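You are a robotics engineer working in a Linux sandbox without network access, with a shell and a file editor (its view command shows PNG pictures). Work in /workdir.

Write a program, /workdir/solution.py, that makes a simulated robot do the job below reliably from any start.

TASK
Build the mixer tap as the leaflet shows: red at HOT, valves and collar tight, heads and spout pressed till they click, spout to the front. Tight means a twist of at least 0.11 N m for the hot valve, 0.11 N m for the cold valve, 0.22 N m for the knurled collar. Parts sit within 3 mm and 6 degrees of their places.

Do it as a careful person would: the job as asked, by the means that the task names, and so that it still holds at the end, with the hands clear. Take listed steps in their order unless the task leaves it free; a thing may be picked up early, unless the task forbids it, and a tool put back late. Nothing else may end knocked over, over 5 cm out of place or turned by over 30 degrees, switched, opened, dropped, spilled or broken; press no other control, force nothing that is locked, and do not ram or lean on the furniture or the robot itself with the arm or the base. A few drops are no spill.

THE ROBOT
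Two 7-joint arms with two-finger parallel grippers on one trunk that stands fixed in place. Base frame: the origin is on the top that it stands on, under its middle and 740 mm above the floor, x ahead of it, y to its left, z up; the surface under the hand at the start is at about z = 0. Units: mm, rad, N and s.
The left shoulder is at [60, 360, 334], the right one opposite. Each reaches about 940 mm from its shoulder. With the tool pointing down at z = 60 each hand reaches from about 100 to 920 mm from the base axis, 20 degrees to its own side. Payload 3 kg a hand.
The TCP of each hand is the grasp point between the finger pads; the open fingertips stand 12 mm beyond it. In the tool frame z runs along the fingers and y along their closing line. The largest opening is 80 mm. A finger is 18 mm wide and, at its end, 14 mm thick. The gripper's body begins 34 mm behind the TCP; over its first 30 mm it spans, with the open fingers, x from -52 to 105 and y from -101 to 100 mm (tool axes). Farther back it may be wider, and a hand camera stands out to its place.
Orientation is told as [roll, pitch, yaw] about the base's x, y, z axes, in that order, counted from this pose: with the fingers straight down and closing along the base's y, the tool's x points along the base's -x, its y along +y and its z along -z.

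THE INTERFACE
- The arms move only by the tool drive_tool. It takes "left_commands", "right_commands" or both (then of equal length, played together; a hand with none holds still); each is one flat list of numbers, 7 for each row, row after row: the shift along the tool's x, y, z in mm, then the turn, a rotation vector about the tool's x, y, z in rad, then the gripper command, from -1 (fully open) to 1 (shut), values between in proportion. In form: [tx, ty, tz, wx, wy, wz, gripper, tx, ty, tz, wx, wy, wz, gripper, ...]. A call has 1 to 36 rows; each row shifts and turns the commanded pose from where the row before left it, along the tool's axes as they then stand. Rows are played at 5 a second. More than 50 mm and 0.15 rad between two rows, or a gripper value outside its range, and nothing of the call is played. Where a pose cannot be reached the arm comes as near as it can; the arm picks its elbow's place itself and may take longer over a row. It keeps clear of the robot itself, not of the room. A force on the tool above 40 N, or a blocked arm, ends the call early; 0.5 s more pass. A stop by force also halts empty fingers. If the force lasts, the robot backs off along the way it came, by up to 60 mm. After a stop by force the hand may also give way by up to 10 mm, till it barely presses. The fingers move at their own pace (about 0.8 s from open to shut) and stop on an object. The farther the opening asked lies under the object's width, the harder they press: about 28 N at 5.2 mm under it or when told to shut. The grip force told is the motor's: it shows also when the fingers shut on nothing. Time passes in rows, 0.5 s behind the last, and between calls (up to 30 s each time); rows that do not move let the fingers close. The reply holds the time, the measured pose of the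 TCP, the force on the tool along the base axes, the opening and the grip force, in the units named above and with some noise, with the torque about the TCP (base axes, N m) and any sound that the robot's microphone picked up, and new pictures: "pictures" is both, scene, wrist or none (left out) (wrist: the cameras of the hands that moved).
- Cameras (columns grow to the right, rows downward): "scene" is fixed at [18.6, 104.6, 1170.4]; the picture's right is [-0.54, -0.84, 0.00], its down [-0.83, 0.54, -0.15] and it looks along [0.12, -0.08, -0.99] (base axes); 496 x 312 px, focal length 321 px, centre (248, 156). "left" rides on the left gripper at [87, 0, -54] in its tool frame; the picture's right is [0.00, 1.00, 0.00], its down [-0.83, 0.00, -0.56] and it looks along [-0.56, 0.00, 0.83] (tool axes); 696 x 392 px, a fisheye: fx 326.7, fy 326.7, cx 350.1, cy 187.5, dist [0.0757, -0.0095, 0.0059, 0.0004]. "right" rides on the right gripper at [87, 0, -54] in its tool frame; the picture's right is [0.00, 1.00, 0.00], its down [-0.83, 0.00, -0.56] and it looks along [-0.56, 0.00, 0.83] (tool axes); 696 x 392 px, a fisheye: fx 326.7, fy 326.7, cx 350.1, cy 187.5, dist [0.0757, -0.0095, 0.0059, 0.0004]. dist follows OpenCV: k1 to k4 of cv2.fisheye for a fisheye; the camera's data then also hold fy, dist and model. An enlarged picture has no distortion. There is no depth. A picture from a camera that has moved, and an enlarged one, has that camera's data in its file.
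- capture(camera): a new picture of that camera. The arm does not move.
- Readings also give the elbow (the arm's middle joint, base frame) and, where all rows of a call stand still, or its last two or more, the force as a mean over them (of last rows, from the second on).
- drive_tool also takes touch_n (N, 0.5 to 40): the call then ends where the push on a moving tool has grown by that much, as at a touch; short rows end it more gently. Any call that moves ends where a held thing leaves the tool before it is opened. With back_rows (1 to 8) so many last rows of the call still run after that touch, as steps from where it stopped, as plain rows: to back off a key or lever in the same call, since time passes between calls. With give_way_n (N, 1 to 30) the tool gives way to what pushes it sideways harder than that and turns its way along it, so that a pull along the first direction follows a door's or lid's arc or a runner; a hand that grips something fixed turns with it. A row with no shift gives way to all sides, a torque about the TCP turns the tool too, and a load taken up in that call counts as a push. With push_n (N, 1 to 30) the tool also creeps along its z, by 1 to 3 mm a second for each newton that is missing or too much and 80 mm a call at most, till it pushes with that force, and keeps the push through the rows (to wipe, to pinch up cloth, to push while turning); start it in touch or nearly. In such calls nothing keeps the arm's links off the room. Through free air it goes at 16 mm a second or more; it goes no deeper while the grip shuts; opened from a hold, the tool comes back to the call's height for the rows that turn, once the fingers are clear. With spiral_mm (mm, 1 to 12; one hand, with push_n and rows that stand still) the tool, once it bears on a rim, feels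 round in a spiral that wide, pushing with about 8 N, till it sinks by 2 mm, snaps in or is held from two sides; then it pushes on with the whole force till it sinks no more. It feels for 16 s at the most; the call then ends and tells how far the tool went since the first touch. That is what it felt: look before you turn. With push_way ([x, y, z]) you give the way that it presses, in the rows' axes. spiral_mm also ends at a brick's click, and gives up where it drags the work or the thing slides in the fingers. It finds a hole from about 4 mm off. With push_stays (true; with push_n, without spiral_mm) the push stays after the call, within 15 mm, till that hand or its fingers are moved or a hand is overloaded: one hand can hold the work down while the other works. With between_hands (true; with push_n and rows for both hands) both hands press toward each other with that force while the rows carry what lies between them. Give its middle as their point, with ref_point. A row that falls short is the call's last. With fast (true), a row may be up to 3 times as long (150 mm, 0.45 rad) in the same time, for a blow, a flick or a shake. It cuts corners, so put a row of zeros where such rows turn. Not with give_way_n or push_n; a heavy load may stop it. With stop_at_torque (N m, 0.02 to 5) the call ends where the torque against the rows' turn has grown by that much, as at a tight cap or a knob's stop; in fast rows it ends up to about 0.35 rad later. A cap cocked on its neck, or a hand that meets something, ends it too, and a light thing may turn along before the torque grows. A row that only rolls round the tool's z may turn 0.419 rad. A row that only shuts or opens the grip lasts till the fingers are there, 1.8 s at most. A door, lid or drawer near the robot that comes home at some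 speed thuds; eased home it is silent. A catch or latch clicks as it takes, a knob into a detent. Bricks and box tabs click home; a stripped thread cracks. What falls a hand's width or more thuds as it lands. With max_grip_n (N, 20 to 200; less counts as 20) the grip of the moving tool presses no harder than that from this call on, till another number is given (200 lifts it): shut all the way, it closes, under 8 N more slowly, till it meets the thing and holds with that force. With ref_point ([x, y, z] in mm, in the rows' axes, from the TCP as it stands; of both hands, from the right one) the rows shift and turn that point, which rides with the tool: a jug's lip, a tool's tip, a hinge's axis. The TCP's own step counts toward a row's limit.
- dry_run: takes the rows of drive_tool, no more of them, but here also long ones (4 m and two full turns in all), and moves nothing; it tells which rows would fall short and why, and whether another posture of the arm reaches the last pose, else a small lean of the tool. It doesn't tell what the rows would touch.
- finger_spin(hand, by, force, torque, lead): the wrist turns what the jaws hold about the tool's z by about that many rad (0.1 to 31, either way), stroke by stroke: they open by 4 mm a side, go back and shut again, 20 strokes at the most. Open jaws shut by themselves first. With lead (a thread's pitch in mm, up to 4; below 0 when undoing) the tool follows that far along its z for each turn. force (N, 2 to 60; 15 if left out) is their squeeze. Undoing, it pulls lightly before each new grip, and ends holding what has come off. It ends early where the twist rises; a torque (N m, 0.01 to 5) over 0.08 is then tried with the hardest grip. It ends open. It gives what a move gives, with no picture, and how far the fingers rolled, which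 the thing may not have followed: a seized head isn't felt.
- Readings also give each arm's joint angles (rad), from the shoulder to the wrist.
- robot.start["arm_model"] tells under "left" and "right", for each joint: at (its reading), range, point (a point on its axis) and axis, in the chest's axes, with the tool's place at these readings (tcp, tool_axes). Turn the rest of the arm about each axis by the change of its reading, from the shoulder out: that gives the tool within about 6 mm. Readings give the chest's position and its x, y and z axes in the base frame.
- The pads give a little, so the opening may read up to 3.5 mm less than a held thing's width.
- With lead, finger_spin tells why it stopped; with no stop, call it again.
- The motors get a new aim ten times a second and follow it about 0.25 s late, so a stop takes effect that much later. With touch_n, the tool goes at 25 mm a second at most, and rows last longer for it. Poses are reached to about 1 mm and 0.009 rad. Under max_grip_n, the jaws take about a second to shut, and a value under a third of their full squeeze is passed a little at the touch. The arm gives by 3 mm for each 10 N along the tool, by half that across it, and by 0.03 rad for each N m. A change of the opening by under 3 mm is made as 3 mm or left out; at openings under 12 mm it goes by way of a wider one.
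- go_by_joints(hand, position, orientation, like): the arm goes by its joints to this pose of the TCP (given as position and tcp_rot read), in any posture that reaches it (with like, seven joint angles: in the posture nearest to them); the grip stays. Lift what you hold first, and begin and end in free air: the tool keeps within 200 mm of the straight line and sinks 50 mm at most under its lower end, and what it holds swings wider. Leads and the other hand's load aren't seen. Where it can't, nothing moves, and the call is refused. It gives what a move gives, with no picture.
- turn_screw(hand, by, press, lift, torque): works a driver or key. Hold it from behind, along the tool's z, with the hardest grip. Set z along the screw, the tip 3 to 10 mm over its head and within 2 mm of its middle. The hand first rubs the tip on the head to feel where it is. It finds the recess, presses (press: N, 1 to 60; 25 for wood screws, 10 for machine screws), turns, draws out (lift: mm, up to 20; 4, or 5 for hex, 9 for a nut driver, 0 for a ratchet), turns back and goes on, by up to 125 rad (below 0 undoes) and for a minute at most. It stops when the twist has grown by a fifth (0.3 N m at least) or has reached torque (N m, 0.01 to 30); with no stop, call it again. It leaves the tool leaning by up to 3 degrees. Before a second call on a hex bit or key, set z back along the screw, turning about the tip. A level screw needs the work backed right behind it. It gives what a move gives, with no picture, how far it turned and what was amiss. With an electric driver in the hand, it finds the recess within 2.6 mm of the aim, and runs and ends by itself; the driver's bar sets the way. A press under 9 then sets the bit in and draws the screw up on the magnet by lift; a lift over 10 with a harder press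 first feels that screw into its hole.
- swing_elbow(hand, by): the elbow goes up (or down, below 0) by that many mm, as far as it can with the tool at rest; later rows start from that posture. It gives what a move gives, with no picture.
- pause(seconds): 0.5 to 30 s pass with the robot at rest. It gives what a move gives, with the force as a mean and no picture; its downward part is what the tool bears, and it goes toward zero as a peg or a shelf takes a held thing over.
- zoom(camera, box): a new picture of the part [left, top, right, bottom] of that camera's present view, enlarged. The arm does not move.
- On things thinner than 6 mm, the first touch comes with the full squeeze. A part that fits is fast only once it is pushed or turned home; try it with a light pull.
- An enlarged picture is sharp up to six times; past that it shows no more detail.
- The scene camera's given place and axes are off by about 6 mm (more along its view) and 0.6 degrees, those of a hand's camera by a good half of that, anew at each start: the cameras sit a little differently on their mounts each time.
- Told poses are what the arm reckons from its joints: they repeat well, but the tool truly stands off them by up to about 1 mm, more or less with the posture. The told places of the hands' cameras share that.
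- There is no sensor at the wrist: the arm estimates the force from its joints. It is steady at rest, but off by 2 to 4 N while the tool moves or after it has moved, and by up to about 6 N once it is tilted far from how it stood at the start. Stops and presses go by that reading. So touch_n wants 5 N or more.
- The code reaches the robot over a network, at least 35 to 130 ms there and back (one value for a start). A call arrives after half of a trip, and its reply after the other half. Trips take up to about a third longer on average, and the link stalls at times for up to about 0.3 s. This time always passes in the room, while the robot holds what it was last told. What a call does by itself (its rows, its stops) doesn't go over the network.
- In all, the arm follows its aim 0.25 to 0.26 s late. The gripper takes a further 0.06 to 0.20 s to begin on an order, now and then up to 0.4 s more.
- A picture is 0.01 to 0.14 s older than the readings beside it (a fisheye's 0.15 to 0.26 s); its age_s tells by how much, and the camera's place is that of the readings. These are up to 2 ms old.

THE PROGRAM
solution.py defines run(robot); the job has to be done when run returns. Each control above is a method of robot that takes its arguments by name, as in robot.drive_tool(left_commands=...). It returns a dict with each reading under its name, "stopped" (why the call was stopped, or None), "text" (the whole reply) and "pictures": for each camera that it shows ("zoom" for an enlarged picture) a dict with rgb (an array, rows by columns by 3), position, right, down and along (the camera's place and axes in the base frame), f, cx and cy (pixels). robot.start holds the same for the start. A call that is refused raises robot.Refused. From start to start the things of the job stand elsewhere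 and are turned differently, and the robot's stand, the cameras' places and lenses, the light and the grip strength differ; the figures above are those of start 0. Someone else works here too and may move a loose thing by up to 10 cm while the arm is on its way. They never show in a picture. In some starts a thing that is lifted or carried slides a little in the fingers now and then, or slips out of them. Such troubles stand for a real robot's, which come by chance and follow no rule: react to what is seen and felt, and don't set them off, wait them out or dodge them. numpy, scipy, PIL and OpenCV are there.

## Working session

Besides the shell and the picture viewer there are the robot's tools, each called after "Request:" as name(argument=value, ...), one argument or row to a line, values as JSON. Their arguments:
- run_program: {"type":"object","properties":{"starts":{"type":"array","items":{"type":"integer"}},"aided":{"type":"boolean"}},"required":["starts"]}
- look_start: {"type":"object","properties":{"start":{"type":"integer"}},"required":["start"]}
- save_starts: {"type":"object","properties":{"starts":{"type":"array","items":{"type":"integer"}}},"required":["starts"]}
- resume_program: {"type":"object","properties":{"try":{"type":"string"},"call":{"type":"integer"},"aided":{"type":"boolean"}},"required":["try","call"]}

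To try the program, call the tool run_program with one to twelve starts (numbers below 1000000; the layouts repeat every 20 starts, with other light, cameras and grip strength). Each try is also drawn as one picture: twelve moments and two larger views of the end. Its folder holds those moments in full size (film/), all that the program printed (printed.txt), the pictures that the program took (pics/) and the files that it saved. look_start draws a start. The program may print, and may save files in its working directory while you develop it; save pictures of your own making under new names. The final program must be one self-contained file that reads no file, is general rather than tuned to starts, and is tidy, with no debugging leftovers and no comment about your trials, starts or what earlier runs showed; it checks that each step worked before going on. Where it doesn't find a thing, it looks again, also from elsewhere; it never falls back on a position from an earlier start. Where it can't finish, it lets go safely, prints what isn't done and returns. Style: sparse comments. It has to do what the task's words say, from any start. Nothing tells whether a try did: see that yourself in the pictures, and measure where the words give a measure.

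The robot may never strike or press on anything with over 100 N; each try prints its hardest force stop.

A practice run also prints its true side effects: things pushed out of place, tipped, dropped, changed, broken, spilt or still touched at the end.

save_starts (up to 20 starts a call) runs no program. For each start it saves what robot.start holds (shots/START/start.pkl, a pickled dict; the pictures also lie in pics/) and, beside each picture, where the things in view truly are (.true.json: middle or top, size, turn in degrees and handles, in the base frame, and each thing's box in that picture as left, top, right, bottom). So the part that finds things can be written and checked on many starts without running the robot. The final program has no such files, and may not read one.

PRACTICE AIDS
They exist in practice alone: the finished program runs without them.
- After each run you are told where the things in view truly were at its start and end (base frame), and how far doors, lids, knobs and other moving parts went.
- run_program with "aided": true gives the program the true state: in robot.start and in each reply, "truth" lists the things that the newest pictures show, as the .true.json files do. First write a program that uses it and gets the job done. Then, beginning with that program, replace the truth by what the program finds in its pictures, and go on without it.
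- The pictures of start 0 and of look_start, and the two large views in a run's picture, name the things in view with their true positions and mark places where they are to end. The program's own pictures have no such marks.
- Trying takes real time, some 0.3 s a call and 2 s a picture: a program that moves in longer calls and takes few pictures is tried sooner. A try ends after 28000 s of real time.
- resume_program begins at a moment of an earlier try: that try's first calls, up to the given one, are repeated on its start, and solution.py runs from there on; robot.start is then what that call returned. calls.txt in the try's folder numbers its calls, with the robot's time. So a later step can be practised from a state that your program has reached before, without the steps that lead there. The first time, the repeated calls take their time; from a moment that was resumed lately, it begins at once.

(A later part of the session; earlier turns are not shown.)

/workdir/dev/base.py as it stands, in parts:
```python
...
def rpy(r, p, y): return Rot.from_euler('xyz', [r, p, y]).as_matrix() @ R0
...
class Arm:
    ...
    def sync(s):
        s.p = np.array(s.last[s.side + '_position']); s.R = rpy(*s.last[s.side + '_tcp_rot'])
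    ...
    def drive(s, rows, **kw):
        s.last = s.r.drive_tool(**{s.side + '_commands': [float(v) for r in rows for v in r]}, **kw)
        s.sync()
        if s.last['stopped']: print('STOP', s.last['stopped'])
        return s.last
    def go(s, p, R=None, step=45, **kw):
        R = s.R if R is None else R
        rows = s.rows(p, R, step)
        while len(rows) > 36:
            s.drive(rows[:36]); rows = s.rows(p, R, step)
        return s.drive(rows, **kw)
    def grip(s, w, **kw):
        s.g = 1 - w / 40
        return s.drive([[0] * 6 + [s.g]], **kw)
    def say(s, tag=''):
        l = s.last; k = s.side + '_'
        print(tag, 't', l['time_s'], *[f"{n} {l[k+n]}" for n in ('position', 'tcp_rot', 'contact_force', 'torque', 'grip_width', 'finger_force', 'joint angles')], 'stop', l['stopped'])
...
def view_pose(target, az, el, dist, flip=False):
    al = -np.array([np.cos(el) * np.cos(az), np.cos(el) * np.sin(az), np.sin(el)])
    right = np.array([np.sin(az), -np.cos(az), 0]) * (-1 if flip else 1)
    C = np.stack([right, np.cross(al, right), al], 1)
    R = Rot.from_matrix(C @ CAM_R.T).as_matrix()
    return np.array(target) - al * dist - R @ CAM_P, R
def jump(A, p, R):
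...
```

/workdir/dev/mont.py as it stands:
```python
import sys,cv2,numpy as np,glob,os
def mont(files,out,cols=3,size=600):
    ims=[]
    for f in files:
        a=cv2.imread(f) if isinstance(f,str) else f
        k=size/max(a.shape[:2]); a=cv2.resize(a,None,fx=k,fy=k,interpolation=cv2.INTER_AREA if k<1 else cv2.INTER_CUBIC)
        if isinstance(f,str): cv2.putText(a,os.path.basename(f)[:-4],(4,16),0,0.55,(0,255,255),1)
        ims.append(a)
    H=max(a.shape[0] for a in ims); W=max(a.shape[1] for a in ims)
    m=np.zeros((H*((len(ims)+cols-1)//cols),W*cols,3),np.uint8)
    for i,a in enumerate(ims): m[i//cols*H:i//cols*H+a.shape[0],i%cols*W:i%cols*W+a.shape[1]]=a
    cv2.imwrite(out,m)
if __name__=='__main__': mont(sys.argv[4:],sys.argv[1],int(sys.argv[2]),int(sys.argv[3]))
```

```bash
cd /workdir; mkdir -p src; cat > src/a_head.py <<'EOF'
"""Builds the mixer tap: valves, shrouds, heads, bush, collar, spout."""
import cv2
import numpy as np
from scipy.ndimage import map_coordinates
from scipy.optimize import least_squares
from scipy.spatial.transform import Rotation

UP = np.array([0., 0., 1.])
TOOL_DOWN = np.diag([-1., 1., -1.])


def unit(v):
    return v / (np.linalg.norm(v, axis=-1, keepdims=True) + 1e-12)


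def wrap(angle, middle=0., period=2 * np.pi):
    return (angle - middle + period / 2) % period - period / 2 + middle


def heading(angle):
    angle = np.asarray(angle, float)
    return np.stack([np.cos(angle), np.sin(angle), 0 * angle], -1)


def turn(axis, angle):
    angle = np.asarray(angle, float)
    i, j = (axis + 1) % 3, (axis + 2) % 3
    R = np.zeros(angle.shape + (3, 3))
    R[..., axis, axis] = 1
    R[..., i, i] = R[..., j, j] = np.cos(angle)
    R[..., j, i] = np.sin(angle)
    R[..., i, j] = -np.sin(angle)
    return R


def rotation(vector):
    return Rotation.from_rotvec(vector).as_matrix()


def at_height(p, z):
    return np.array([p[0], p[1], z], float)


def flat_distance(a, b):
    return float(np.hypot(a[0] - b[0], a[1] - b[1]))
EOF
cat > src/c_view.py <<'EOF'


# ---------------------------------------------------------------- pictures

MOUNT = np.array([86.6, 0., -53.4])
MOUNT_AXES = turn(1, -0.5972) @ turn(2, np.pi / 2)
# Edges of the finger on the tool's +y side, y counted from its pad; the first six outline the dark pad.
FINGER_EDGES = np.array([
    [8.86, 9.45, 7.50, 9.04, 9.40, -5.60], [8.67, 8.00, -6.06, -8.69, 7.98, -6.07],
    [-8.23, 7.97, -5.93, -8.09, 0.09, -5.79], [-8.63, 0.01, -5.80, -8.52, -0.10, 0.64],
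    [-9.09, -0.10, 5.49, -7.39, 0.01, 11.01], [7.76, -0.43, 10.35, 8.50, 9.00, 9.96],
    [9.17, 15.63, -6.27, 10.55, 25.21, -22.74], [-9.82, 15.13, -18.56, -8.78, 8.06, -6.28],
    [8.79, 12.27, -23.22, 0.77, 12.08, -23.34], [9.09, 14.13, 8.97, 9.01, 14.29, -5.95]]).reshape(-1, 2, 3)


class View:
    """A picture and the camera that took it."""

    def __init__(self, picture, position, axes):
        self.rgb = np.asarray(picture['rgb'], np.float32)
        self.position, self.axes = position, axes
        self.f, self.dist = picture['f'], picture.get('dist')
        self.centre = np.array([picture['cx'], picture['cy']]) - 0.5
        self.size = np.array(self.rgb.shape[1::-1])

    def bend(self, angle):
        return 1 + sum(k * angle ** (2 * i + 2) for i, k in enumerate(self.dist))

    def project(self, points):
        p = (np.asarray(points, float) - self.position) @ self.axes
        if self.dist is None:
            return self.centre + self.f * p[..., :2] / np.maximum(p[..., 2:], 1e-3)
        r = np.linalg.norm(p[..., :2], axis=-1, keepdims=True) + 1e-9
        angle = np.arctan2(r, p[..., 2:])
        return self.centre + self.f * angle * self.bend(angle) * p[..., :2] / r

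    def ray(self, pixels):
        xy = (np.asarray(pixels, float) - self.centre) / self.f
        r = np.linalg.norm(xy, axis=-1, keepdims=True) + 1e-9
        angle = np.arctan(r)
        if self.dist is not None:
            for _ in range(12):
                angle = r / self.bend(angle)
        return np.concatenate([np.sin(angle) * xy / r, np.cos(angle)], -1) @ self.axes.T

    def on_level(self, pixels, z):
        d = self.ray(pixels)
        return self.position + d * (z - self.position[2]) / np.minimum(d[..., 2:], -1e-3)

    def shows(self, pixels, border=2):
        return ((pixels >= border) & (pixels <= self.size - 1 - border)).all(-1)

    def scale(self, point):
        d = point - self.position
        return self.f / (np.linalg.norm(d) if self.dist is not None else max(d @ self.axes[:, 2], 1.))

    def edge(self, points, tangents):
        """Pixels of edge points, and unit normals toward the right of the tangents."""
        uv = self.project(points)
        d = unit(self.project(points + 0.01 * tangents) - uv)
        return uv, np.stack([-d[:, 1], d[:, 0]], 1)

    def brightness(self):
        return np.log(self.rgb.mean(2) + 12)


def sample(image, uv):
    return map_coordinates(image, [uv[..., 1], uv[..., 0]], order=1, mode='nearest')


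def blur(image, sigma):
    return cv2.GaussianBlur(image, (0, 0), sigma)


def best_shift(image, uv, normals, reach, step, cap):
    """The shift in the picture at which the image rises most across an outline."""
    soft = blur(image, step)
    k = np.arange(-reach, reach + step, step)
    shifts = np.stack(np.meshgrid(k, k), -1).reshape(-1, 1, 2)
    rise = sample(soft, uv + shifts + 1.8 * step * normals) - sample(soft, uv + shifts - 1.8 * step * normals)
    return shifts[np.clip(rise, -cap, cap).sum(1).argmax(), 0]


def snap(image, uv, normals, reach, either_way=False, least=0.012):
    """For each point, the steepest rise of the image along its normal."""
    k = np.arange(-reach - 1, reach + 1.1, 0.5)
    slope = 2 * np.gradient(sample(image, uv[:, None] + normals[:, None] * k[:, None]), axis=1)
    slope = np.where(np.reshape(either_way, (-1, 1)), abs(slope), slope)
    i = slope.argmax(1)
    found = uv + normals * k[i, None]
    inside = ((found > 2) & (found < np.array(image.shape[::-1]) - 3)).all(1)
    return found, inside & (slope.max(1) > least) & (i > 1) & (i < len(k) - 2)


def fit_outline(images, outline, guess, spread, reaches, either_way=False, tolerance=2.):
    """Fits outline(x) -> [(pixels, normals) per image] to the images' edges; gives x and the share that fits."""
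    images = [blur(image, 1.3) for image in images]
    x = guess = np.array(guess, float)
    for reach in reaches:
        marks = [(n, *snap(image, uv, n, reach, either_way)) for image, (uv, n) in zip(images, outline(x))]
        seen = np.concatenate([m[2] for m in marks])

        def misses(x):
            return np.concatenate([((uv - m[1]) * m[0]).sum(1) for (uv, _), m in zip(outline(x), marks)])[seen]

        x = least_squares(lambda x: np.r_[misses(x), (x - guess) / spread], x, x_scale=spread,
                          loss='cauchy', f_scale=max(1.2, reach / 4), max_nfev=20).x
    return x, float((abs(misses(x)) < tolerance).sum() / len(seen))


def fit_mount(pictures, opening):
    """The hand camera's true place and axes in the tool frame, from enlarged pictures of both fingers."""
    along = FINGER_EDGES[:, 1] - FINGER_EDGES[:, 0]
    points = (FINGER_EDGES[:, :1] + along[:, None] * np.linspace(0.1, 0.9, 10)[:, None]).reshape(-1, 3)
    points[:, 1] += opening / 2
    tangents = np.repeat(along, 10, 0)
    pad = np.arange(len(points)) < 60
    views = [View(picture, MOUNT, MOUNT_AXES) for picture in pictures]
    images = [view.brightness() for view in views]

    def outline(x):
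        for view in views:
            view.position, view.axes = MOUNT + x[:3], rotation(x[3:]) @ MOUNT_AXES
        return [view.edge(points * [1, s, 1], -s * tangents * [1, s, 1]) for view, s in zip(views, (-1, 1))]

    rough = np.vstack([uv[pad] + best_shift(image, uv[pad], n[pad], 160, 4., 0.7)
                       for image, (uv, n) in zip(images, outline(np.zeros(6)))])
    shift = least_squares(lambda x: (np.vstack([uv[pad] for uv, _ in outline(np.r_[x, 0, 0, 0])]) - rough).ravel(),
                          np.zeros(3)).x
    x, share = fit_outline(images, outline, np.r_[shift, 0, 0, 0], [2, 2, 2, .005, .005, .005], (16, 10, 6, 4), ~pad)
    return MOUNT + x[:3], rotation(x[3:]) @ MOUNT_AXES, share


def circle(centre, radius, count=48):
    """Points and tangents of a level circle; seen from above, its outside lies to the right."""
    a = np.arange(count) * 2 * np.pi / count
    return centre + radius * heading(a), heading(a + np.pi / 2)


def fit_circle(view, image, centre, radius, search, free=False):
    """A level circle near centre, where the image is lower inside than outside."""
    px = view.scale(centre)
    uv, normals = view.edge(*circle(centre, radius))
    shift = best_shift(image, uv, normals, search * px, max(1., 0.45 * px), 0.5)
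    centre = view.on_level(view.project(centre) + shift, centre[2])
    x, share = fit_outline([image], lambda x: [view.edge(*circle(at_height(x, centre[2]), x[2]))],
                           [centre[0], centre[1], radius], [3, 3, 1 if free else 0.05],
                           (max(4., 1.1 * px), max(3., 0.6 * px), max(2.5, 0.35 * px)), tolerance=max(1.2, 0.2 * px))
    return at_height(x, centre[2]), x[2], share
EOF
cat > dev/t_mount.py <<'EOF'
import pickle,time
exec(open('../src/a_head.py').read()+open('../src/c_view.py').read())
np.set_printoptions(precision=2,suppress=True,linewidth=150)
for st in (18,1,8,9):
    F=pickle.load(open(f'../runs/004_start{st}/cal.pkl','rb'))['fing']
    for i in (0,6):
        t=time.time();p,R,s=fit_mount([F[i][6],F[i+1][6]],F[i][3]); print(st,F[i][0],p-MOUNT,Rotation.from_matrix(R@MOUNT_AXES.T).as_rotvec()*1e3,s,round(time.time()-t,2))
EOF
cd dev; python3 t_mount.py; cd ..
cat > dev/exp_lib.py <<'EOF'

np.set_printoptions(precision=2, suppress=True, linewidth=170)
def calib(A):
    pics = [A.r.zoom(camera=A.side, box=b)['pictures']['zoom'] for b in ([116, 260, 248, 392], [452, 260, 584, 392])]
    A.mp, A.mR, s = fit_mount(pics, A.last[A.side + '_grip_width'])
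def look(A, P, half):
    A.last = A.r.pause(seconds=0.5); A.sync()
    v = View(A.r.start['pictures'][A.side], A.p + A.R @ A.mp, A.R @ A.mR)
    u = v.project(P); h = max(58, half * v.scale(np.array(P)))
    u = np.clip(u, h, v.size - h)
    z = A.r.zoom(camera=A.side, box=[int(u[0] - h), int(u[1] - h), int(u[0] + h), int(u[1] + h)])
    A.truth = z.get('truth')
    return View(z['pictures']['zoom'], v.position, v.axes)
def things(t): return t if isinstance(t, list) else t['things']
def true(A, name, tag=''):
    t = things(A.r.capture(camera=A.side)['truth'])
    print('  TRUE', tag, [(x['centre'], x['yaw'], x['tilt'], x['foot_top_z']) for x in t if x['name'] == name])
def brief(A, tag):
    l = A.last; k = A.side + '_'
    extra = [s for s in l['text'].split('\n') if not s.startswith(('left_', 'right_', 'chest', 'time_s', 'left joints', 'right joints'))]
    print(tag, l['time_s'], l[k + 'position'], l[k + 'tcp_rot'], 'F', l[k + 'contact_force'], 'T', l[k + 'torque'], 'w', l[k + 'grip_width'], l[k + 'finger_force'], 'q7', l[k + 'joint angles'][6], extra)
def spin(A, **kw):
    A.last = A.r.finger_spin(hand=A.side, **kw); A.sync(); A.g = 1 - A.last[A.side + '_grip_width'] / 40; brief(A, f'spin {kw}')
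def park(A):
    s = 1 if A.side == 'left' else -1
    A.go(at_height(A.p, 350)); A.go([450, s * 300, 420], rpy(0, 0, 0)); A.go([330, s * 650, 450], rpy(0, 0, s * 0.8))
def pick(A, P, yaw, z, w=80, high=220, **kw):
    A.g = 1 - w / 40
    A.go(at_height(A.p, max(high, A.p[2]))); A.go(at_height(P, high), rpy(0, 0, yaw)); A.go(at_height(P, z + 40)); A.go(at_height(P, z), rpy(0, 0, yaw), step=15)
    A.grip(0, **kw); brief(A, 'gripped'); A.go(at_height(P, high)); look(A, A.p + [0, 0, -10], 35)
def seats(A, c, yaw):
    out = []
    for dy, z, r in ((90, 95, 10.0), (0, 104, 14.8), (-90, 95, 10.0)):
        P = np.array([c[0], c[1] + dy, z]); obs = []
        for dyaw, h in ((0, 90), (-0.9, 60), (0.9, 60), (0, 40)):
            A.go(P + [0, 0, h], rpy(0, 0, yaw + dyaw)); v = look(A, P, 35)
            P, rr, s = fit_circle(v, v.brightness(), P, r, 18 if not obs else 3, True); obs.append((v.position, unit(P - v.position))); print('   seat', P, round(rr, 2), round(s, 2))
        M = [np.eye(3) - np.outer(d, d) for _, d in obs]; X = np.linalg.solve(sum(M), sum(m @ o for m, (o, _) in zip(M, obs))); print('seat', X); out.append(X)
    return out
EOF
cat > dev/mk.sh <<'EOF'
cd /workdir; cat dev/base.py dev/kin.py src/a_head.py src/c_view.py dev/exp_lib.py "$1" > solution.py
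EOF
cat > dev/e1.py <<'EOF'
def run(robot):
    L = Arm(robot, 'left'); A = Arm(robot, 'right'); calib(A); calib(L); park(L)
    A.go([400, 0, 350], rpy(0, 0, 1.2)); A.go([230, 130, 250])
    hot, mid, cold = seats(A, [227, 45], 1.2)
    pick(A, [265, 368], np.pi / 2, 36, 50)
    true(A, 'hot valve', 'held'); brief(A, 'held')
    A.go(hot + [0, 0, 100]); A.go(hot + [0, 0, 38], rpy(0, 0, np.pi / 2)); look(A, hot + [0, 0, 15], 35); brief(A, 'over')
    A.go(hot + [0, 0, 8], step=2, touch_n=6); brief(A, 'touch'); true(A, 'hot valve')
    for i in range(8):
        spin(A, by=3.14, force=20, torque=0.13, lead=1.8); true(A, 'hot valve')
        if i == 0: print(A.last.keys())
    look(A, hot + [0, 0, 15], 35)
EOF
sh dev/mk.sh dev/e1.py
```

```text
18 right [-4.46  0.51  1.71] [-1.85  2.41  0.25] 0.97 0.12
18 left [-2.02 -1.55  0.15] [7.62 2.95 6.77] 0.965 0.11
1 left [-4.04 -1.   -1.62] [-1.29 -0.11 -0.95] 0.98 0.11
1 right [-0.74 -4.44 -4.78] [-4.68 -1.06  6.57] 0.995 0.11
8 right [ 0.74  0.17 -5.09] [ 3.5   0.62 -1.  ] 0.99 0.12
8 left [ 0.15  0.48 -0.45] [ 3.41  0.73 -1.72] 0.965 0.09
9 left [-1.37  2.23  0.79] [-0.96  0.82  5.73] 0.98 0.11
9 right [-1.    2.64  0.21] [-6.31  4.07  1.01] 0.985 0.11
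```

Request:
run_program(
  starts=[17],
  aided=true,
)

```text
start 17: the program ran to its end; ended at 208 s after 78 calls; force stops 0; side effects: none; picture: runs/005_start17/film.png
truly, at the start (base frame, mm): valve shroud middle [321.0, -5.0, 22.0], turned -171.0 degrees; valve shroud middle [320.0, 128.0, 22.0], turned 175.0 degrees; spout bush middle [8.0, 195.0, 13.0], turned 42.0 degrees; hot valve middle [265.0, 368.0, 33.0], turned -90.0 degrees; hot tap head middle [267.0, -295.0, 16.0], turned -71.0 degrees; cold valve middle [265.0, 313.0, 33.0], turned -90.0 degrees; cold tap head middle [92.0, -167.0, 16.0], turned -67.0 degrees; knurled collar middle [163.0, -175.0, 10.0], turned -90.0 degrees; swan neck spout middle [267.0, -200.0, 115.0], turned -90.0 degrees; leaflet middle [534.0, -19.0, 133.0], turned -79.0 degrees; thread tape reel middle [690.0, -460.0, 8.0], turned -90.0 degrees
truly, at the end (base frame, mm): valve shroud middle [321.0, -5.0, 22.0], turned -171.0 degrees; valve shroud middle [320.0, 128.0, 22.0], turned 175.0 degrees; spout bush middle [8.0, 195.0, 13.0], turned 42.0 degrees; hot valve middle [225.0, 140.0, 113.0], turned -83.0 degrees; hot tap head middle [267.0, -295.0, 16.0], turned -71.0 degrees; cold valve middle [265.0, 313.0, 33.0], turned -90.0 degrees; cold tap head middle [92.0, -167.0, 16.0], turned -67.0 degrees; knurled collar middle [163.0, -175.0, 10.0], turned -90.0 degrees; swan neck spout middle [267.0, -200.0, 115.0], turned -90.0 degrees; leaflet middle [534.0, -19.0, 133.0], turned -79.0 degrees
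ion', 'left_tcp_rot', 'left_contact_force', 'left_mean force', 'left_torque', 'left_grip_width', 'left_finger_force', 'left_joint angles', 'left_elbow', 'right_position', 'right_tcp_rot', 'right_contact_force', 'right_mean force', 'right_torque', 'right_grip_width', 'right_finger_force', 'right_joint angles', 'right_elbow', 'chest position', 'chest axes', 'fingers rolled', 'strokes', 'truth', 'pictures'])
spin {'by': 3.14, 'force': 20, 'torque': 0.13, 'lead': 1.8} 104.7 [225.0, 140.1, 120.3] [0.01, 0.007, 1.562] F [-1.0, -0.1, 0.8] T [0.09, -0.19, -0.05] w 33.0 0.0 q7 -0.009 ['fingers rolled: 3.142', 'strokes: 3']
  TRUE  [([225.0, 140.0, 117.0], -90.0, 0, [88.0, 146.0])]
spin {'by': 3.14, 'force': 20, 'torque': 0.13, 'lead': 1.8} 121.8 [224.8, 139.5, 119.4] [0.01, 0.007, 1.557] F [-0.8, -0.6, 0.7] T [0.18, -0.09, -0.02] w 33.0 0.0 q7 -0.026 ['fingers rolled: 3.142', 'strokes: 3']
  TRUE  [([225.0, 140.0, 116.0], 89.0, 0, [87.0, 145.0])]
spin {'by': 3.14, 'force': 20, 'torque': 0.13, 'lead': 1.8} 139.3 [224.9, 140.0, 117.9] [0.014, 0.007, 1.555] F [0.2, 0.9, 0.1] T [-0.01, -0.03, -0.02] w 33.2 0.0 q7 -0.04 ['fingers rolled: 3.142', 'strokes: 3']
  TRUE  [([225.0, 140.0, 115.0], -91.0, 0, [86.0, 144.0])]
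spin {'by': 3.14, 'force': 20, 'torque': 0.13, 'lead': 1.8} 157.1 [224.9, 140.2, 116.9] [0.015, 0.01, 1.552] F [-0.9, 0.4, 0.7] T [0.18, -0.09, -0.11] w 33.2 0.0 q7 -0.049 ['fingers rolled: 3.142', 'strokes: 3']
  TRUE  [([225.0, 140.0, 114.0], 89.0, 0, [85.0, 143.0])]
spin {'by': 3.14, 'force': 20, 'torque': 0.13, 'lead': 1.8} 181.8 [225.0, 139.9, 116.0] [0.019, 0.005, 1.76] F [-0.8, -0.8, 0.9] T [0.24, 0.02, -0.01] w 34.2 0.0 q7 -0.246 ['fingers rolled: 2.496', 'strokes: 4', 'stopped: the twist at the wrist rose to the torque asked for']
  TRUE  [([225.0, 140.0, 113.0], -80.0, 0, [84.0, 142.0])]
spin {'by': 3.14, 'force': 20, 'torque': 0.13, 'lead': 1.8} 194.3 [224.9, 140.1, 115.8] [0.016, 0.004, 1.723] F [1.4, -1.1, 1.5] T [0.15, 0.29, -0.13] w 33.2 0.1 q7 -0.211 ['fingers rolled: 0.035', 'strokes: 2', 'stopped: the twist at the wrist rose to the torque asked for']
  TRUE  [([225.0, 140.0, 113.0], -82.0, 0, [84.0, 142.0])]
spin {'by': 3.14, 'force': 20, 'torque': 0.13, 'lead': 1.8} 206.1 [224.9, 140.2, 115.6] [0.016, 0.003, 1.695] F [-0.7, -0.9, 0.9] T [0.12, -0.02, -0.05] w 33.2 0.2 q7 -0.185 ['fingers rolled: 0.035', 'strokes: 2', 'stopped: the twist at the wrist rose to the torque asked for']
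  TRUE  [([225.0, 140.0, 113.0], -83.0, 0, [84.0, 142.0])]
```

```bash
cd /workdir; grep -v dict_keys runs/005_start17/printed.txt | head -26 | cut -c1-250; python3 dev/mont.py tmp/a.png 4 400 $(ls runs/005_start17/pics/*zoom.png | tail -4)
```

```text
   seat [225.76 143.33  95.  ] 10.12 0.77
   seat [228.7  141.05  95.  ] 10.2 0.83
   seat [222.4 144.   95. ] 10.17 0.88
   seat [226.96 145.06  95.  ] 10.22 0.88
seat [224.75 140.06 100.62]
   seat [226.48  54.66 104.  ] 14.82 0.98
   seat [230.4   51.61 104.  ] 14.94 0.94
   seat [225.08  53.38 104.  ] 14.66 0.25
   seat [227.62  56.87 104.  ] 15.21 0.9
seat [226.1   51.09 109.21]
   seat [226.24 -36.82  95.  ] 10.13 0.79
   seat [228.98 -38.65  95.  ] 10.2 0.77
   seat [222.52 -36.19  95.  ] 10.15 0.83
   seat [227.01 -34.94  95.  ] 10.21 0.88
seat [224.98 -39.88 100.55]
gripped 60.0 [265.2, 367.6, 36.1] [0.0, -0.003, 1.571] F [-0.8, -0.5, 0.0] T [0.21, -0.07, -0.01] w 20.7 34.9 q7 0.005 []
  TRUE held [([266.0, 368.0, 217.0], -90.0, 0, [188.0, 247.0])]
held 62.7 [265.6, 368.4, 220.0] [0.0, -0.002, 1.571] F [0.9, -0.9, 0.2] T [0.2, 0.14, -0.06] w 20.7 35.1 q7 -0.026 []
over 67.0 [223.8, 140.5, 137.8] [0.002, 0.005, 1.569] F [0.3, 0.5, 0.5] T [0.13, -0.07, 0.09] w 20.7 35.2 q7 0.033 []
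STOP stopped in row 10 (right hand): the force on the tool changed by as much as was asked; the commanded pose now lies on the row's line, as far along as the tool got
touch 69.7 [224.8, 140.1, 122.0] [0.002, 0.005, 1.569] F [-0.1, -0.8, 1.5] T [0.28, 0.18, 0.0] w 20.7 35.0 q7 0.063 ["stopped in row 10 (right hand): the force on the tool changed by as much as was asked; the commanded pose now lies on the row's line
  TRUE  [([225.0, 140.0, 119.0], -90.0, 0, [90.0, 148.0])]
spin {'by': 3.14, 'force': 20, 'torque': 0.13, 'lead': 1.8} 86.4 [224.9, 140.5, 121.1] [0.003, 0.003, 1.562] F [0.3, -0.6, -0.5] T [0.14, 0.09, -0.12] w 33.0 0.0 q7 0.026 ['fingers rolled: 3.142', 'strokes: 3']
  TRUE  [([225.0, 140.0, 118.0], 90.0, 0, [89.0, 147.0])]
spin {'by': 3.14, 'force': 20, 'torque': 0.13, 'lead': 1.8} 104.7 [225.0, 140.1, 120.3] [0.01, 0.007, 1.562] F [-1.0, -0.1, 0.8] T [0.09, -0.19, -0.05] w 33.0 0.0 q7 -0.009 ['fingers rolled: 3.142', 'strokes: 3']
  TRUE  [([225.0, 140.0, 117.0], -90.0, 0, [88.0, 146.0])]
```

View /workdir/tmp/a.png

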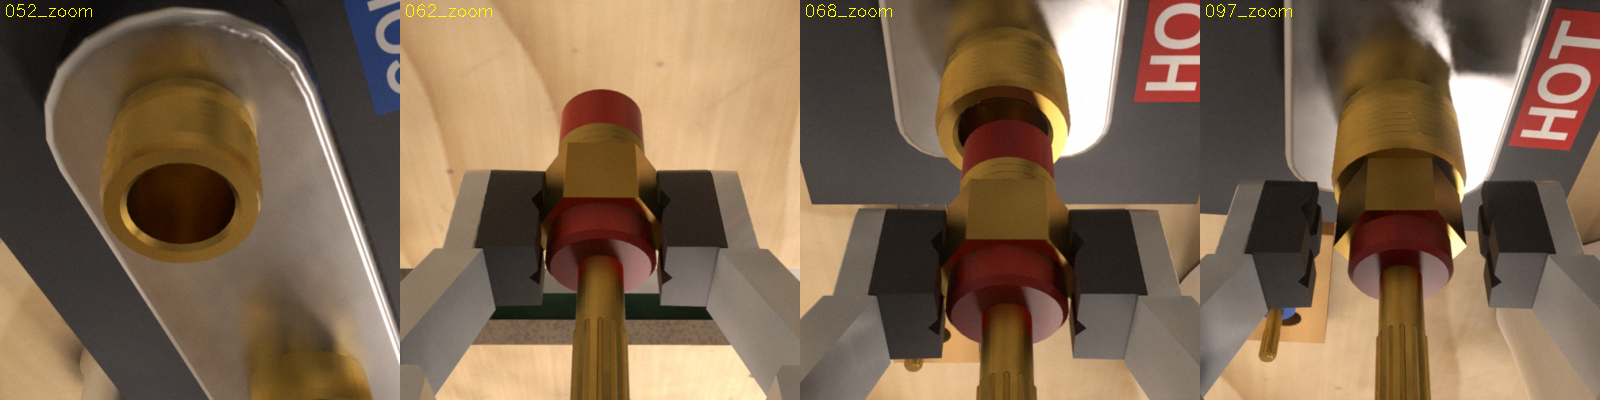

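```bash
cd /workdir; cat > dev/e2.py <<'EOF'
def run(robot):
    A = Arm(robot, 'right'); A.g = 1 - 33 / 40
    A.grip(0); brief(A, 'grip')
    for i in range(24):
        A.drive([[0, 0, 0, 0, 0, 0.02 if i < 14 else 0.06, 1]] + [[0] * 6 + [1]] * 2, pictures='wrist')
        t = [(x['yaw'], x['foot_top_z']) for x in things(A.last['truth']) if x['name'] == 'hot valve']
        l = A.last; print(l['right_tcp_rot'][2], l['right_torque'][2], l['right_grip_width'], t, [s for s in l['text'].split('\n') if 'sound' in s or 'hear' in s])
EOF
sh dev/mk.sh dev/e2.py; tail -9 runs/005_start17/calls.txt
```

```text
70 157.2 s capture
71 181.8 s finger_spin
72 181.9 s capture
73 194.3 s finger_spin
74 194.4 s capture
75 206.1 s finger_spin
76 206.3 s capture
77 207.4 s pause
78 207.5 s zoom
```

Request:
resume_program(
  try="005_start17",
  call=72,
  aided=true,
)

```text
start 17: the program ran to its end; ended at 213 s after 25 calls; force stops 0; side effects: mx valve hot is still touched; picture: runs/006_start17/film.png
truly, at the start (base frame, mm): valve shroud middle [321.0, -5.0, 22.0], turned -171.0 degrees; valve shroud middle [320.0, 128.0, 22.0], turned 175.0 degrees; spout bush middle [8.0, 195.0, 13.0], turned 42.0 degrees; hot valve middle [265.0, 368.0, 33.0], turned -90.0 degrees; hot tap head middle [267.0, -295.0, 16.0], turned -71.0 degrees; cold valve middle [265.0, 313.0, 33.0], turned -90.0 degrees; cold tap head middle [92.0, -167.0, 16.0], turned -67.0 degrees; knurled collar middle [163.0, -175.0, 10.0], turned -90.0 degrees; swan neck spout middle [267.0, -200.0, 115.0], turned -90.0 degrees; leaflet middle [534.0, -19.0, 133.0], turned -79.0 degrees; thread tape reel middle [690.0, -460.0, 8.0], turned -90.0 degrees
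truly, at the end (base frame, mm): valve shroud middle [321.0, -5.0, 22.0], turned -171.0 degrees; valve shroud middle [320.0, 128.0, 22.0], turned 175.0 degrees; spout bush middle [8.0, 195.0, 13.0], turned 42.0 degrees; hot valve middle [225.0, 140.0, 113.0], turned -90.0 degrees; hot tap head middle [267.0, -295.0, 16.0], turned -71.0 degrees; cold valve middle [265.0, 313.0, 33.0], turned -90.0 degrees; cold tap head middle [92.0, -167.0, 16.0], turned -67.0 degrees; knurled collar middle [163.0, -175.0, 10.0], turned -90.0 degrees; swan neck spout middle [267.0, -200.0, 115.0], turned -90.0 degrees; leaflet middle [534.0, -19.0, 133.0], turned -79.0 degrees
grip 183.1 [224.9, 140.0, 116.0] [0.019, 0.005, 1.76] F [-0.8, -0.8, 0.9] T [0.24, 0.03, 0.0] w 20.7 34.9 q7 -0.248 []
1.744 0.14 20.7 [(-81.0, [84.0, 142.0])] []
1.719 0.06 20.7 [(-82.0, [84.0, 142.0])] []
1.704 0.15 20.7 [(-83.0, [84.0, 142.0])] []
1.681 0.05 20.7 [(-84.0, [84.0, 142.0])] []
1.66 0.09 20.7 [(-85.0, [84.0, 142.0])] []
1.639 0.18 20.7 [(-86.0, [84.0, 142.0])] []
1.621 0.25 20.7 [(-87.0, [84.0, 142.0])] []
1.6 0.23 20.7 [(-88.0, [84.0, 142.0])] []
1.578 0.22 20.7 [(-90.0, [84.0, 142.0])] []
1.567 0.29 20.7 [(-90.0, [84.0, 142.0])] []
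1.55 0.6 20.9 [(-90.0, [84.0, 142.0])] []
1.534 0.77 20.9 [(-90.0, [84.0, 142.0])] []
1.518 0.76 21.1 [(-90.0, [84.0, 142.0])] []
1.492 0.69 21.2 [(-90.0, [84.0, 142.0])] []
1.431 0.49 21.9 [(-90.0, [84.0, 142.0])] []
1.374 0.43 22.4 [(-90.0, [84.0, 142.0])] []
1.309 0.26 23.0 [(-90.0, [84.0, 142.0])] []
1.246 0.43 23.3 [(-90.0, [84.0, 142.0])] []
1.19 0.27 23.6 [(-90.0, [84.0, 142.0])] []
1.127 0.17 23.8 [(-90.0, [84.0, 142.0])] []
1.065 0.2 23.8 [(-90.0, [84.0, 142.0])] []
1.002 0.06 23.8 [(-90.0, [84.0, 142.0])] []
0.941 0.08 23.6 [(-90.0, [84.0, 142.0])] []
0.883 0.03 23.5 [(-90.0, [84.0, 142.0])] []
```

```bash
cd /workdir; sed -i "s/extra = \[s for s in/extra = [s[:150] for s in/; s/        if s.last\['stopped'\]: print('STOP', s.last\['stopped'\])//" dev/exp_lib.py dev/base.py; sed -i "s/'left_', 'right_', 'chest', 'time_s'/'left_', 'right_', 'chest', 'time_s'/" dev/exp_lib.py; cat > dev/e3.py <<'EOF'
def run(robot):
    L = Arm(robot, 'left'); A = Arm(robot, 'right')
    robot.start['pictures'] = {s: robot.capture(camera=s)['pictures'][s] for s in ('left', 'right')}
    spin(A, by=3.14, force=20, torque=0.4, lead=2); true(A, 'hot valve')
    A.grip(80); A.go(at_height(A.p, 220), rpy(0, 0, 1.5)); calib(A); calib(L)
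    hot, mid = np.array([225, 140, 100.]), np.array([225, 50, 110.])
    pick(A, [320, 128], 1.5, 38, 70); true(A, 'valve shroud')
    A.go(at_height(hot, 220)); A.go(at_height(hot, 150), step=15); look(A, A.p - [0, 0, 30], 45)
    A.go(at_height(hot, 105), step=3, touch_n=6); brief(A, 'shroud'); true(A, 'valve shroud')
    A.grip(70); A.go(at_height(hot, 200)); look(A, hot + [0, 0, 20], 45); true(A, 'valve shroud')
    pick(A, [8, 195], 1.57, 26, 60); true(A, 'spout bush')
    A.go([150, 150, 220]); A.go(at_height(mid, 220), rpy(0, 0, 1.57)); A.go(at_height(mid, 142), step=15); look(A, A.p - [0, 0, 20], 35)
    A.go(at_height(mid, 105), step=3, touch_n=6); brief(A, 'bush'); true(A, 'spout bush')
    A.grip(60); A.go(at_height(mid, 180)); look(A, mid, 35); true(A, 'spout bush')
    park(A)
    L.go([450, 200, 420], rpy(0, 0, -0.3)); L.go([300, -200, 350], rpy(0, 0, -1.57))
    pick(L, [267, -295], -1.57, 22, 70, high=330); true(L, 'hot tap head')
    L.go([300, 0, 330]); L.go(at_height(mid, 220)); L.say()
    v = look(L, mid, 35); print(fit_circle(v, v.brightness(), at_height(mid, 115), 11.2, 4, True))
    L.go(at_height(hot, 175), step=15); L.say(); look(L, L.p - [0, 0, 20], 45)
    L.go(at_height(hot, 135), step=2, touch_n=6); brief(L, 'head'); true(L, 'hot tap head')
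    for i in range(8):
        L.drive([[0, 0, 1.5, 0, 0, 0, 1]] + [[0] * 6 + [1]] * 2); brief(L, 'push')
    true(L, 'hot tap head')
    L.grip(70); L.go(at_height(hot, 200)); look(L, hot + [0, 0, 40], 45); true(L, 'hot tap head')
EOF
sh dev/mk.sh dev/e3.py
```

```text
(no output)
```

Request:
resume_program(
  try="005_start17",
  call=72,
  aided=true,
)

```text
start 17: the program ran to its end; ended at 286 s after 88 calls; force stops 4, the hardest at 94 N; side effects: none; picture: runs/007_start17/film.png
truly, at the start (base frame, mm): valve shroud middle [321.0, -5.0, 22.0], turned -171.0 degrees; valve shroud middle [320.0, 128.0, 22.0], turned 175.0 degrees; spout bush middle [8.0, 195.0, 13.0], turned 42.0 degrees; hot valve middle [265.0, 368.0, 33.0], turned -90.0 degrees; hot tap head middle [267.0, -295.0, 16.0], turned -71.0 degrees; cold valve middle [265.0, 313.0, 33.0], turned -90.0 degrees; cold tap head middle [92.0, -167.0, 16.0], turned -67.0 degrees; knurled collar middle [163.0, -175.0, 10.0], turned -90.0 degrees; swan neck spout middle [267.0, -200.0, 115.0], turned -90.0 degrees; leaflet middle [534.0, -19.0, 133.0], turned -79.0 degrees; thread tape reel middle [690.0, -460.0, 8.0], turned -90.0 degrees
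truly, at the end (base frame, mm): valve shroud middle [321.0, -5.0, 22.0], turned -171.0 degrees; valve shroud middle [320.0, 128.0, 22.0], turned 175.0 degrees; spout bush middle [8.0, 195.0, 13.0], turned 42.0 degrees; hot valve middle [225.0, 140.0, 113.0], turned -88.0 degrees; hot tap head middle [267.0, -295.0, 16.0], turned -71.0 degrees; cold valve middle [265.0, 313.0, 33.0], turned -90.0 degrees; cold tap head middle [92.0, -167.0, 16.0], turned -67.0 degrees; knurled collar middle [163.0, -175.0, 10.0], turned -90.0 degrees; swan neck spout middle [267.0, -200.0, 115.0], turned -90.0 degrees; leaflet middle [534.0, -19.0, 133.0], turned -79.0 degrees
, -295.0, 16.0], -71.0, 0, [0.0, 33.0])]
 t 263.3 position [225.1, 49.4, 220.9] tcp_rot [0.003, -0.002, -1.564] contact_force [2.1, 1.3, -0.7] torque [0.04, 0.21, -0.04] grip_width 0.0 finger_force 27.6 joint angles [0.812, -0.447, 0.298, 2.827, 0.183, 0.749, -0.614] stop None
(array([222.52,  50.63, 115.  ]), np.float64(11.246570361764833), 0.375)
 t 266.9 position [224.6, 139.8, 175.2] tcp_rot [0.0, -0.002, -1.564] contact_force [2.0, 0.9, -0.2] torque [-0.07, 0.02, -0.01] grip_width 0.0 finger_force 27.3 joint angles [0.211, -0.838, 0.974, 3.033, 0.902, 0.901, -1.239] stop None
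head 271.2 [225.2, 139.5, 154.3] [0.0, -0.002, -1.564] F [0.5, 1.1, -1.4] T [0.01, -0.12, 0.17] w 0.0 27.2 q7 -1.292 ['stops so far: 3, the hardest at 94 N', "stopped in row 13 (left hand): the force on the tool changed by as much as was asked; the commanded pose now lies on the row's line, as far along as t"]
  TRUE  [([267.0, -295.0, 16.0], -71.0, 0, [0.0, 33.0])]
push 272.6 [225.3, 139.4, 154.1] [0.0, -0.002, -1.564] F [0.2, 0.6, 1.8] T [0.03, -0.1, 0.25] w 0.0 27.2 q7 -1.293 ['stops so far: 3, the hardest at 94 N']
push 273.8 [225.3, 139.4, 154.1] [0.0, -0.002, -1.564] F [-1.8, 3.0, 9.4] T [0.05, -0.06, 0.25] w 0.0 27.3 q7 -1.292 ['stops so far: 3, the hardest at 94 N']
push 275.0 [225.3, 139.4, 154.1] [0.002, -0.004, -1.564] F [-0.1, 1.7, 11.8] T [0.04, -0.1, 0.24] w 0.0 26.9 q7 -1.292 ['stops so far: 3, the hardest at 94 N']
push 276.2 [225.3, 139.3, 154.1] [0.002, -0.002, -1.564] F [-1.2, 3.1, 18.3] T [0.06, -0.05, 0.25] w 0.0 26.9 q7 -1.292 ['stops so far: 3, the hardest at 94 N']
push 277.4 [225.3, 139.3, 154.1] [0.002, -0.002, -1.564] F [-2.0, 4.3, 21.8] T [0.09, -0.04, 0.24] w 0.0 27.6 q7 -1.292 ['stops so far: 3, the hardest at 94 N']
push 278.7 [225.3, 139.3, 154.0] [0.002, -0.002, -1.564] F [-3.6, 5.9, 28.5] T [0.11, -0.01, 0.25] w 0.0 27.2 q7 -1.292 ['stops so far: 3, the hardest at 94 N']
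push 279.9 [225.3, 139.3, 154.0] [0.002, -0.002, -1.564] F [-4.4, 6.7, 31.8] T [0.14, 0.0, 0.25] w 0.0 27.5 q7 -1.292 ['stops so far: 3, the hardest at 94 N']
push 280.9 [225.1, 139.1, 153.9] [-0.002, 0.0, -1.565] F [0.5, 3.8, 17.6] T [-0.05, -0.38, 0.14] w 5.8 16.7 q7 -1.293 ['stops so far: 4, the hardest at 94 N', 'stopped in row 3 (left hand): the force on the tool passed its limit at 43 N (the readings are from after the stop); the commanded pose is now the mea']
  TRUE  [([267.0, -295.0, 16.0], -71.0, 0, [0.0, 33.0])]
  TRUE  [([267.0, -295.0, 16.0], -71.0, 0, [0.0, 33.0])]
```

```bash
cd /workdir; head -17 runs/007_start17/printed.txt | cut -c1-330; python3 dev/mont.py tmp/a.png 4 400 $(ls runs/007_start17/pics/*zoom.png | tail -10 | head -8)
```

```text
spin {'by': 3.14, 'force': 20, 'torque': 0.4, 'lead': 2} 194.4 [224.8, 140.2, 115.6] [0.01, 0.002, 1.508] F [0.8, -1.2, 1.5] T [0.39, 0.2, -0.07] w 33.5 0.0 q7 -0.012 ['fingers rolled: 0.209', 'strokes: 2', 'stopped: the twist at the wrist rose to the torque asked for']
  TRUE  [([225.0, 140.0, 113.0], -90.0, 0, [84.0, 142.0])]
gripped 204.8 [326.9, 132.0, 73.4] [0.091, -0.029, 1.508] F [-0.5, -1.4, 0.5] T [0.23, -0.08, -0.03] w 0.0 26.8 q7 -0.239 ['stops so far: 2, the hardest at 94 N']
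  TRUE  [([321.0, -5.0, 22.0], -171.0, 0, [0.0, 43.0]), ([320.0, 128.0, 22.0], 175.0, 0, [0.0, 43.0])]
shroud 213.0 [225.2, 140.3, 154.8] [0.091, -0.03, 1.506] F [-0.4, -1.4, 0.5] T [0.38, 0.15, -0.09] w 0.0 0.0 q7 -0.168 ['stops so far: 3, the hardest at 94 N', "stopped in row 2 (right hand): the force on the tool changed by as much as was asked; the commanded pose now lies on the row's line, as far along as t"]
  TRUE  [([321.0, -5.0, 22.0], -171.0, 0, [0.0, 43.0]), ([320.0, 128.0, 22.0], 175.0, 0, [0.0, 43.0])]
  TRUE  [([321.0, -5.0, 22.0], -171.0, 0, [0.0, 43.0]), ([320.0, 128.0, 22.0], 175.0, 0, [0.0, 43.0])]
gripped 223.0 [98.7, 172.0, 219.1] [0.04, -0.016, 1.546] F [0.9, 0.5, 0.9] T [0.0, 0.1, -0.07] w 0.0 27.3 q7 0.028 ['stops so far: 3, the hardest at 94 N']
  TRUE  [([8.0, 195.0, 13.0], 42.0, 0, [0.0, 25.0])]
bush 232.8 [224.8, 49.8, 124.5] [-0.003, 0.003, 1.566] F [-0.5, -0.6, 0.7] T [0.13, 0.01, -0.09] w 0.0 27.4 q7 -0.222 ['stops so far: 3, the hardest at 94 N', "stopped in row 8 (right hand): the force on the tool changed by as much as was asked; the commanded pose now lies on the row's line, as far along as t"]
  TRUE  [([8.0, 195.0, 13.0], 42.0, 0, [0.0, 25.0])]
  TRUE  [([8.0, 195.0, 13.0], 42.0, 0, [0.0, 25.0])]
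gripped 256.9 [267.8, -293.9, 329.9] [0.002, 0.0, -1.566] F [1.6, 0.3, -0.7] T [-0.01, 0.0, 0.09] w 0.0 27.0 q7 -0.208 ['stops so far: 3, the hardest at 94 N']
  TRUE  [([267.0, -295.0, 16.0], -71.0, 0, [0.0, 33.0])]
 t 263.3 position [225.1, 49.4, 220.9] tcp_rot [0.003, -0.002, -1.564] contact_force [2.1, 1.3, -0.7] torque [0.04, 0.21, -0.04] grip_width 0.0 finger_force 27.6 joint angles [0.812, -0.447, 0.298, 2.827, 0.183, 0.749, -0.614] stop None
(array([222.52,  50.63, 115.  ]), np.float64(11.246570361764833), 0.375)
 t 266.9 position [224.6, 139.8, 175.2] tcp_rot [0.0, -0.002, -1.564] contact_force [2.0, 0.9, -0.2] torque [-0.07, 0.02, -0.01] grip_width 0.0 finger_force 27.3 joint angles [0.211, -0.838, 0.974, 3.033, 0.902, 0.901, -1.239] stop None
```

View /workdir/runs/007_start17/film.png

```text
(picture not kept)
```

```bash
cd /workdir; cat >> dev/exp_lib.py <<'EOF'
def dry(A, *poses):
    p, R = A.p, A.R; rows = []
    for p1, R1 in poses:
        rows += [*(R.T @ (np.array(p1) - p)), *Rot.from_matrix(R.T @ R1).as_rotvec(), A.g]; p, R = np.array(p1), R1
    return A.r.dry_run(**{A.side + '_commands': [float(v) for v in rows]})
EOF
cat > dev/e4.py <<'EOF'
def run(robot):
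    import time
    L = Arm(robot, 'left'); A = Arm(robot, 'right'); calib(A); calib(L); park(L)
    A.go([400, 0, 350], rpy(0, 0, 1.2)); A.go([230, 130, 250])
    for yaw in (0.8, 1.57, 1.9, 2.6):
        t = time.time()
        r = dry(A, ([150, 130, 200], rpy(0, 0, yaw)), ([8, 195, 100], rpy(0, 0, yaw)), ([8, 195, 26], rpy(0, 0, yaw))); print(yaw, {k: v for k, v in r.items() if k != 'truth'}, time.time() - t)
    r = dry(A, ([315, 418, 200], rpy(0, 0, 1.5)), ([315, 418, 36], rpy(0, 0, 1.5))); print(r['text'])
    A.go([330, 0, 330], rpy(0, 0, 1.57))
    L.go([400, 500, 450], rpy(0, 0, 0))
    P = A.p + [0, 0, 70]
    for az, el, d in ((1.57, 0.05, 400), (1.3, 0.05, 400), (1.2, 0.2, 400)):
        if jump(L, *view_pose(P, az, el, d)): break
    out = []
    for yaw in (1.57, 0, -1.0):
        A.go(A.p, rpy(0, 0, yaw + az - 1.57)); v = look(L, P, 130); out.append((v.__dict__, A.p, A.R))
    pickle.dump(out, open('hand.pkl', 'wb'))
    park(A)
    jump(L, [400, 100, 420], rpy(0, 0, -0.8)); L.go([300, -150, 350], rpy(0, 0, -1.57))
    for yaw in (-0.8, -1.57, -2.3):
        r = dry(L, ([267, -295, 330], rpy(0, 0, yaw)), ([267, -295, 22], rpy(0, 0, yaw))); print(yaw, r['text'])
    r = dry(L, ([300, 200, 250], rpy(0, 0, 0)), ([265, 368, 100], rpy(0, 0, 0)), ([265, 368, 36], rpy(0, 0, 0))); print(r['text'])
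    A.say(); L.say()
EOF
sh dev/mk.sh dev/e4.py
```

```text
(no output)
```

Request:
run_program(
  starts=[17],
  aided=true,
)

```text
start 17: the program ran to its end; ended at 41 s after 35 calls; force stops 0; side effects: none; picture: runs/008_start17/film.png
truly, at the start (base frame, mm): valve shroud middle [321.0, -5.0, 22.0], turned -171.0 degrees; valve shroud middle [320.0, 128.0, 22.0], turned 175.0 degrees; spout bush middle [8.0, 195.0, 13.0], turned 42.0 degrees; hot valve middle [265.0, 368.0, 33.0], turned -90.0 degrees; hot tap head middle [267.0, -295.0, 16.0], turned -71.0 degrees; cold valve middle [265.0, 313.0, 33.0], turned -90.0 degrees; cold tap head middle [92.0, -167.0, 16.0], turned -67.0 degrees; knurled collar middle [163.0, -175.0, 10.0], turned -90.0 degrees; swan neck spout middle [267.0, -200.0, 115.0], turned -90.0 degrees; leaflet middle [534.0, -19.0, 133.0], turned -79.0 degrees; thread tape reel middle [690.0, -460.0, 8.0], turned -90.0 degrees
truly, at the end (base frame, mm): valve shroud middle [321.0, -5.0, 22.0], turned -171.0 degrees; valve shroud middle [320.0, 128.0, 22.0], turned 175.0 degrees; spout bush middle [8.0, 195.0, 13.0], turned 42.0 degrees; hot valve middle [265.0, 368.0, 33.0], turned -90.0 degrees; hot tap head middle [267.0, -295.0, 16.0], turned -71.0 degrees; cold valve middle [265.0, 313.0, 33.0], turned -90.0 degrees; cold tap head middle [92.0, -167.0, 16.0], turned -67.0 degrees; knurled collar middle [163.0, -175.0, 10.0], turned -90.0 degrees; swan neck spout middle [267.0, -200.0, 115.0], turned -90.0 degrees; leaflet middle [534.0, -19.0, 133.0], turned -79.0 degrees
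 short by 88.0 mm and 0.0 rad; another posture of the arm reaches the last pose)', 'right hand would fall short': 'row 2, 3 (row 2: the arm would meet the other arm; short by 88.0 mm and 0.0 rad; another posture of the arm reaches the last pose)', 'pictures': {}} 0.21182680130004883
1.9 {'stopped': None, 'text': 'right hand would fall short: row 2, 3 (row 2: the arm would meet the other arm; short by 88.0 mm and 0.0 rad; another posture of the arm reaches the last pose)', 'right hand would fall short': 'row 2, 3 (row 2: the arm would meet the other arm; short by 88.0 mm and 0.0 rad; another posture of the arm reaches the last pose)', 'pictures': {}} 0.25263309478759766
2.6 {'stopped': None, 'text': 'right hand would fall short: row 2, 3 (row 2: the arm would meet the other arm; short by 88.0 mm and 0.0 rad; no clear posture reaches the last pose from here; it does with the tool turned by [0.454, -0.262, 0.0] rad about the base axes)', 'right hand would fall short': 'row 2, 3 (row 2: the arm would meet the other arm; short by 88.0 mm and 0.0 rad; no clear posture reaches the last pose from here; it does with the tool turned by [0.454, -0.262, 0.0] rad about the base axes)', 'pictures': {}} 0.3197505474090576
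right hand would fall short: row 1, 2 (row 1: the arm is stretched; short by 17.0 mm and 0.017 rad; no clear posture reaches the last pose from here; it does with the tool turned by [0.524, -0.035, 0.0] rad about the base axes)
jump [-0.   -0.91 -0.29  2.65  0.68  1.57 -1.81] [-0.01 -0.91 -0.28  2.65  0.68  1.57 -1.81] [-0.2  0.1 -0.3] None 19.2
jump [ 0.03 -0.49  0.52  2.26  0.24  1.32 -0.36] [ 0.02 -0.48  0.53  2.26  0.24  1.32 -0.36] [ 0.1 -0.5  0. ] None 38.1
-0.8 every row is in reach
-1.57 every row is in reach
-2.3 every row is in reach
left hand would fall short: row 2, 3 (row 2: joint 2, 4 at its end (1 is at the shoulder); short by 139.0 mm and 0.0 rad; no clear posture reaches the last pose from here; it does with the tool turned by [-0.192, 0.192, 0.0] rad about the base axes)
 t 35.4 position [331.6, -649.9, 451.4] tcp_rot [-0.004, -0.005, -0.796] contact_force [0.3, 0.6, -0.2] torque [0.05, 0.01, -0.28] grip_width 80.1 finger_force 0.0 joint angles [-0.36, -0.56, -0.36, 2.274, -0.194, 1.396, 0.161] stop None
 t 40.9 position [300.7, -149.4, 350.2] tcp_rot [0.001, 0.0, -1.566] contact_force [1.1, 1.6, -0.2] torque [-0.18, 0.15, 0.04] grip_width 80.1 finger_force 0.1 joint angles [0.251, 0.052, 0.892, 1.981, -0.047, 1.127, -0.403] stop None
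```

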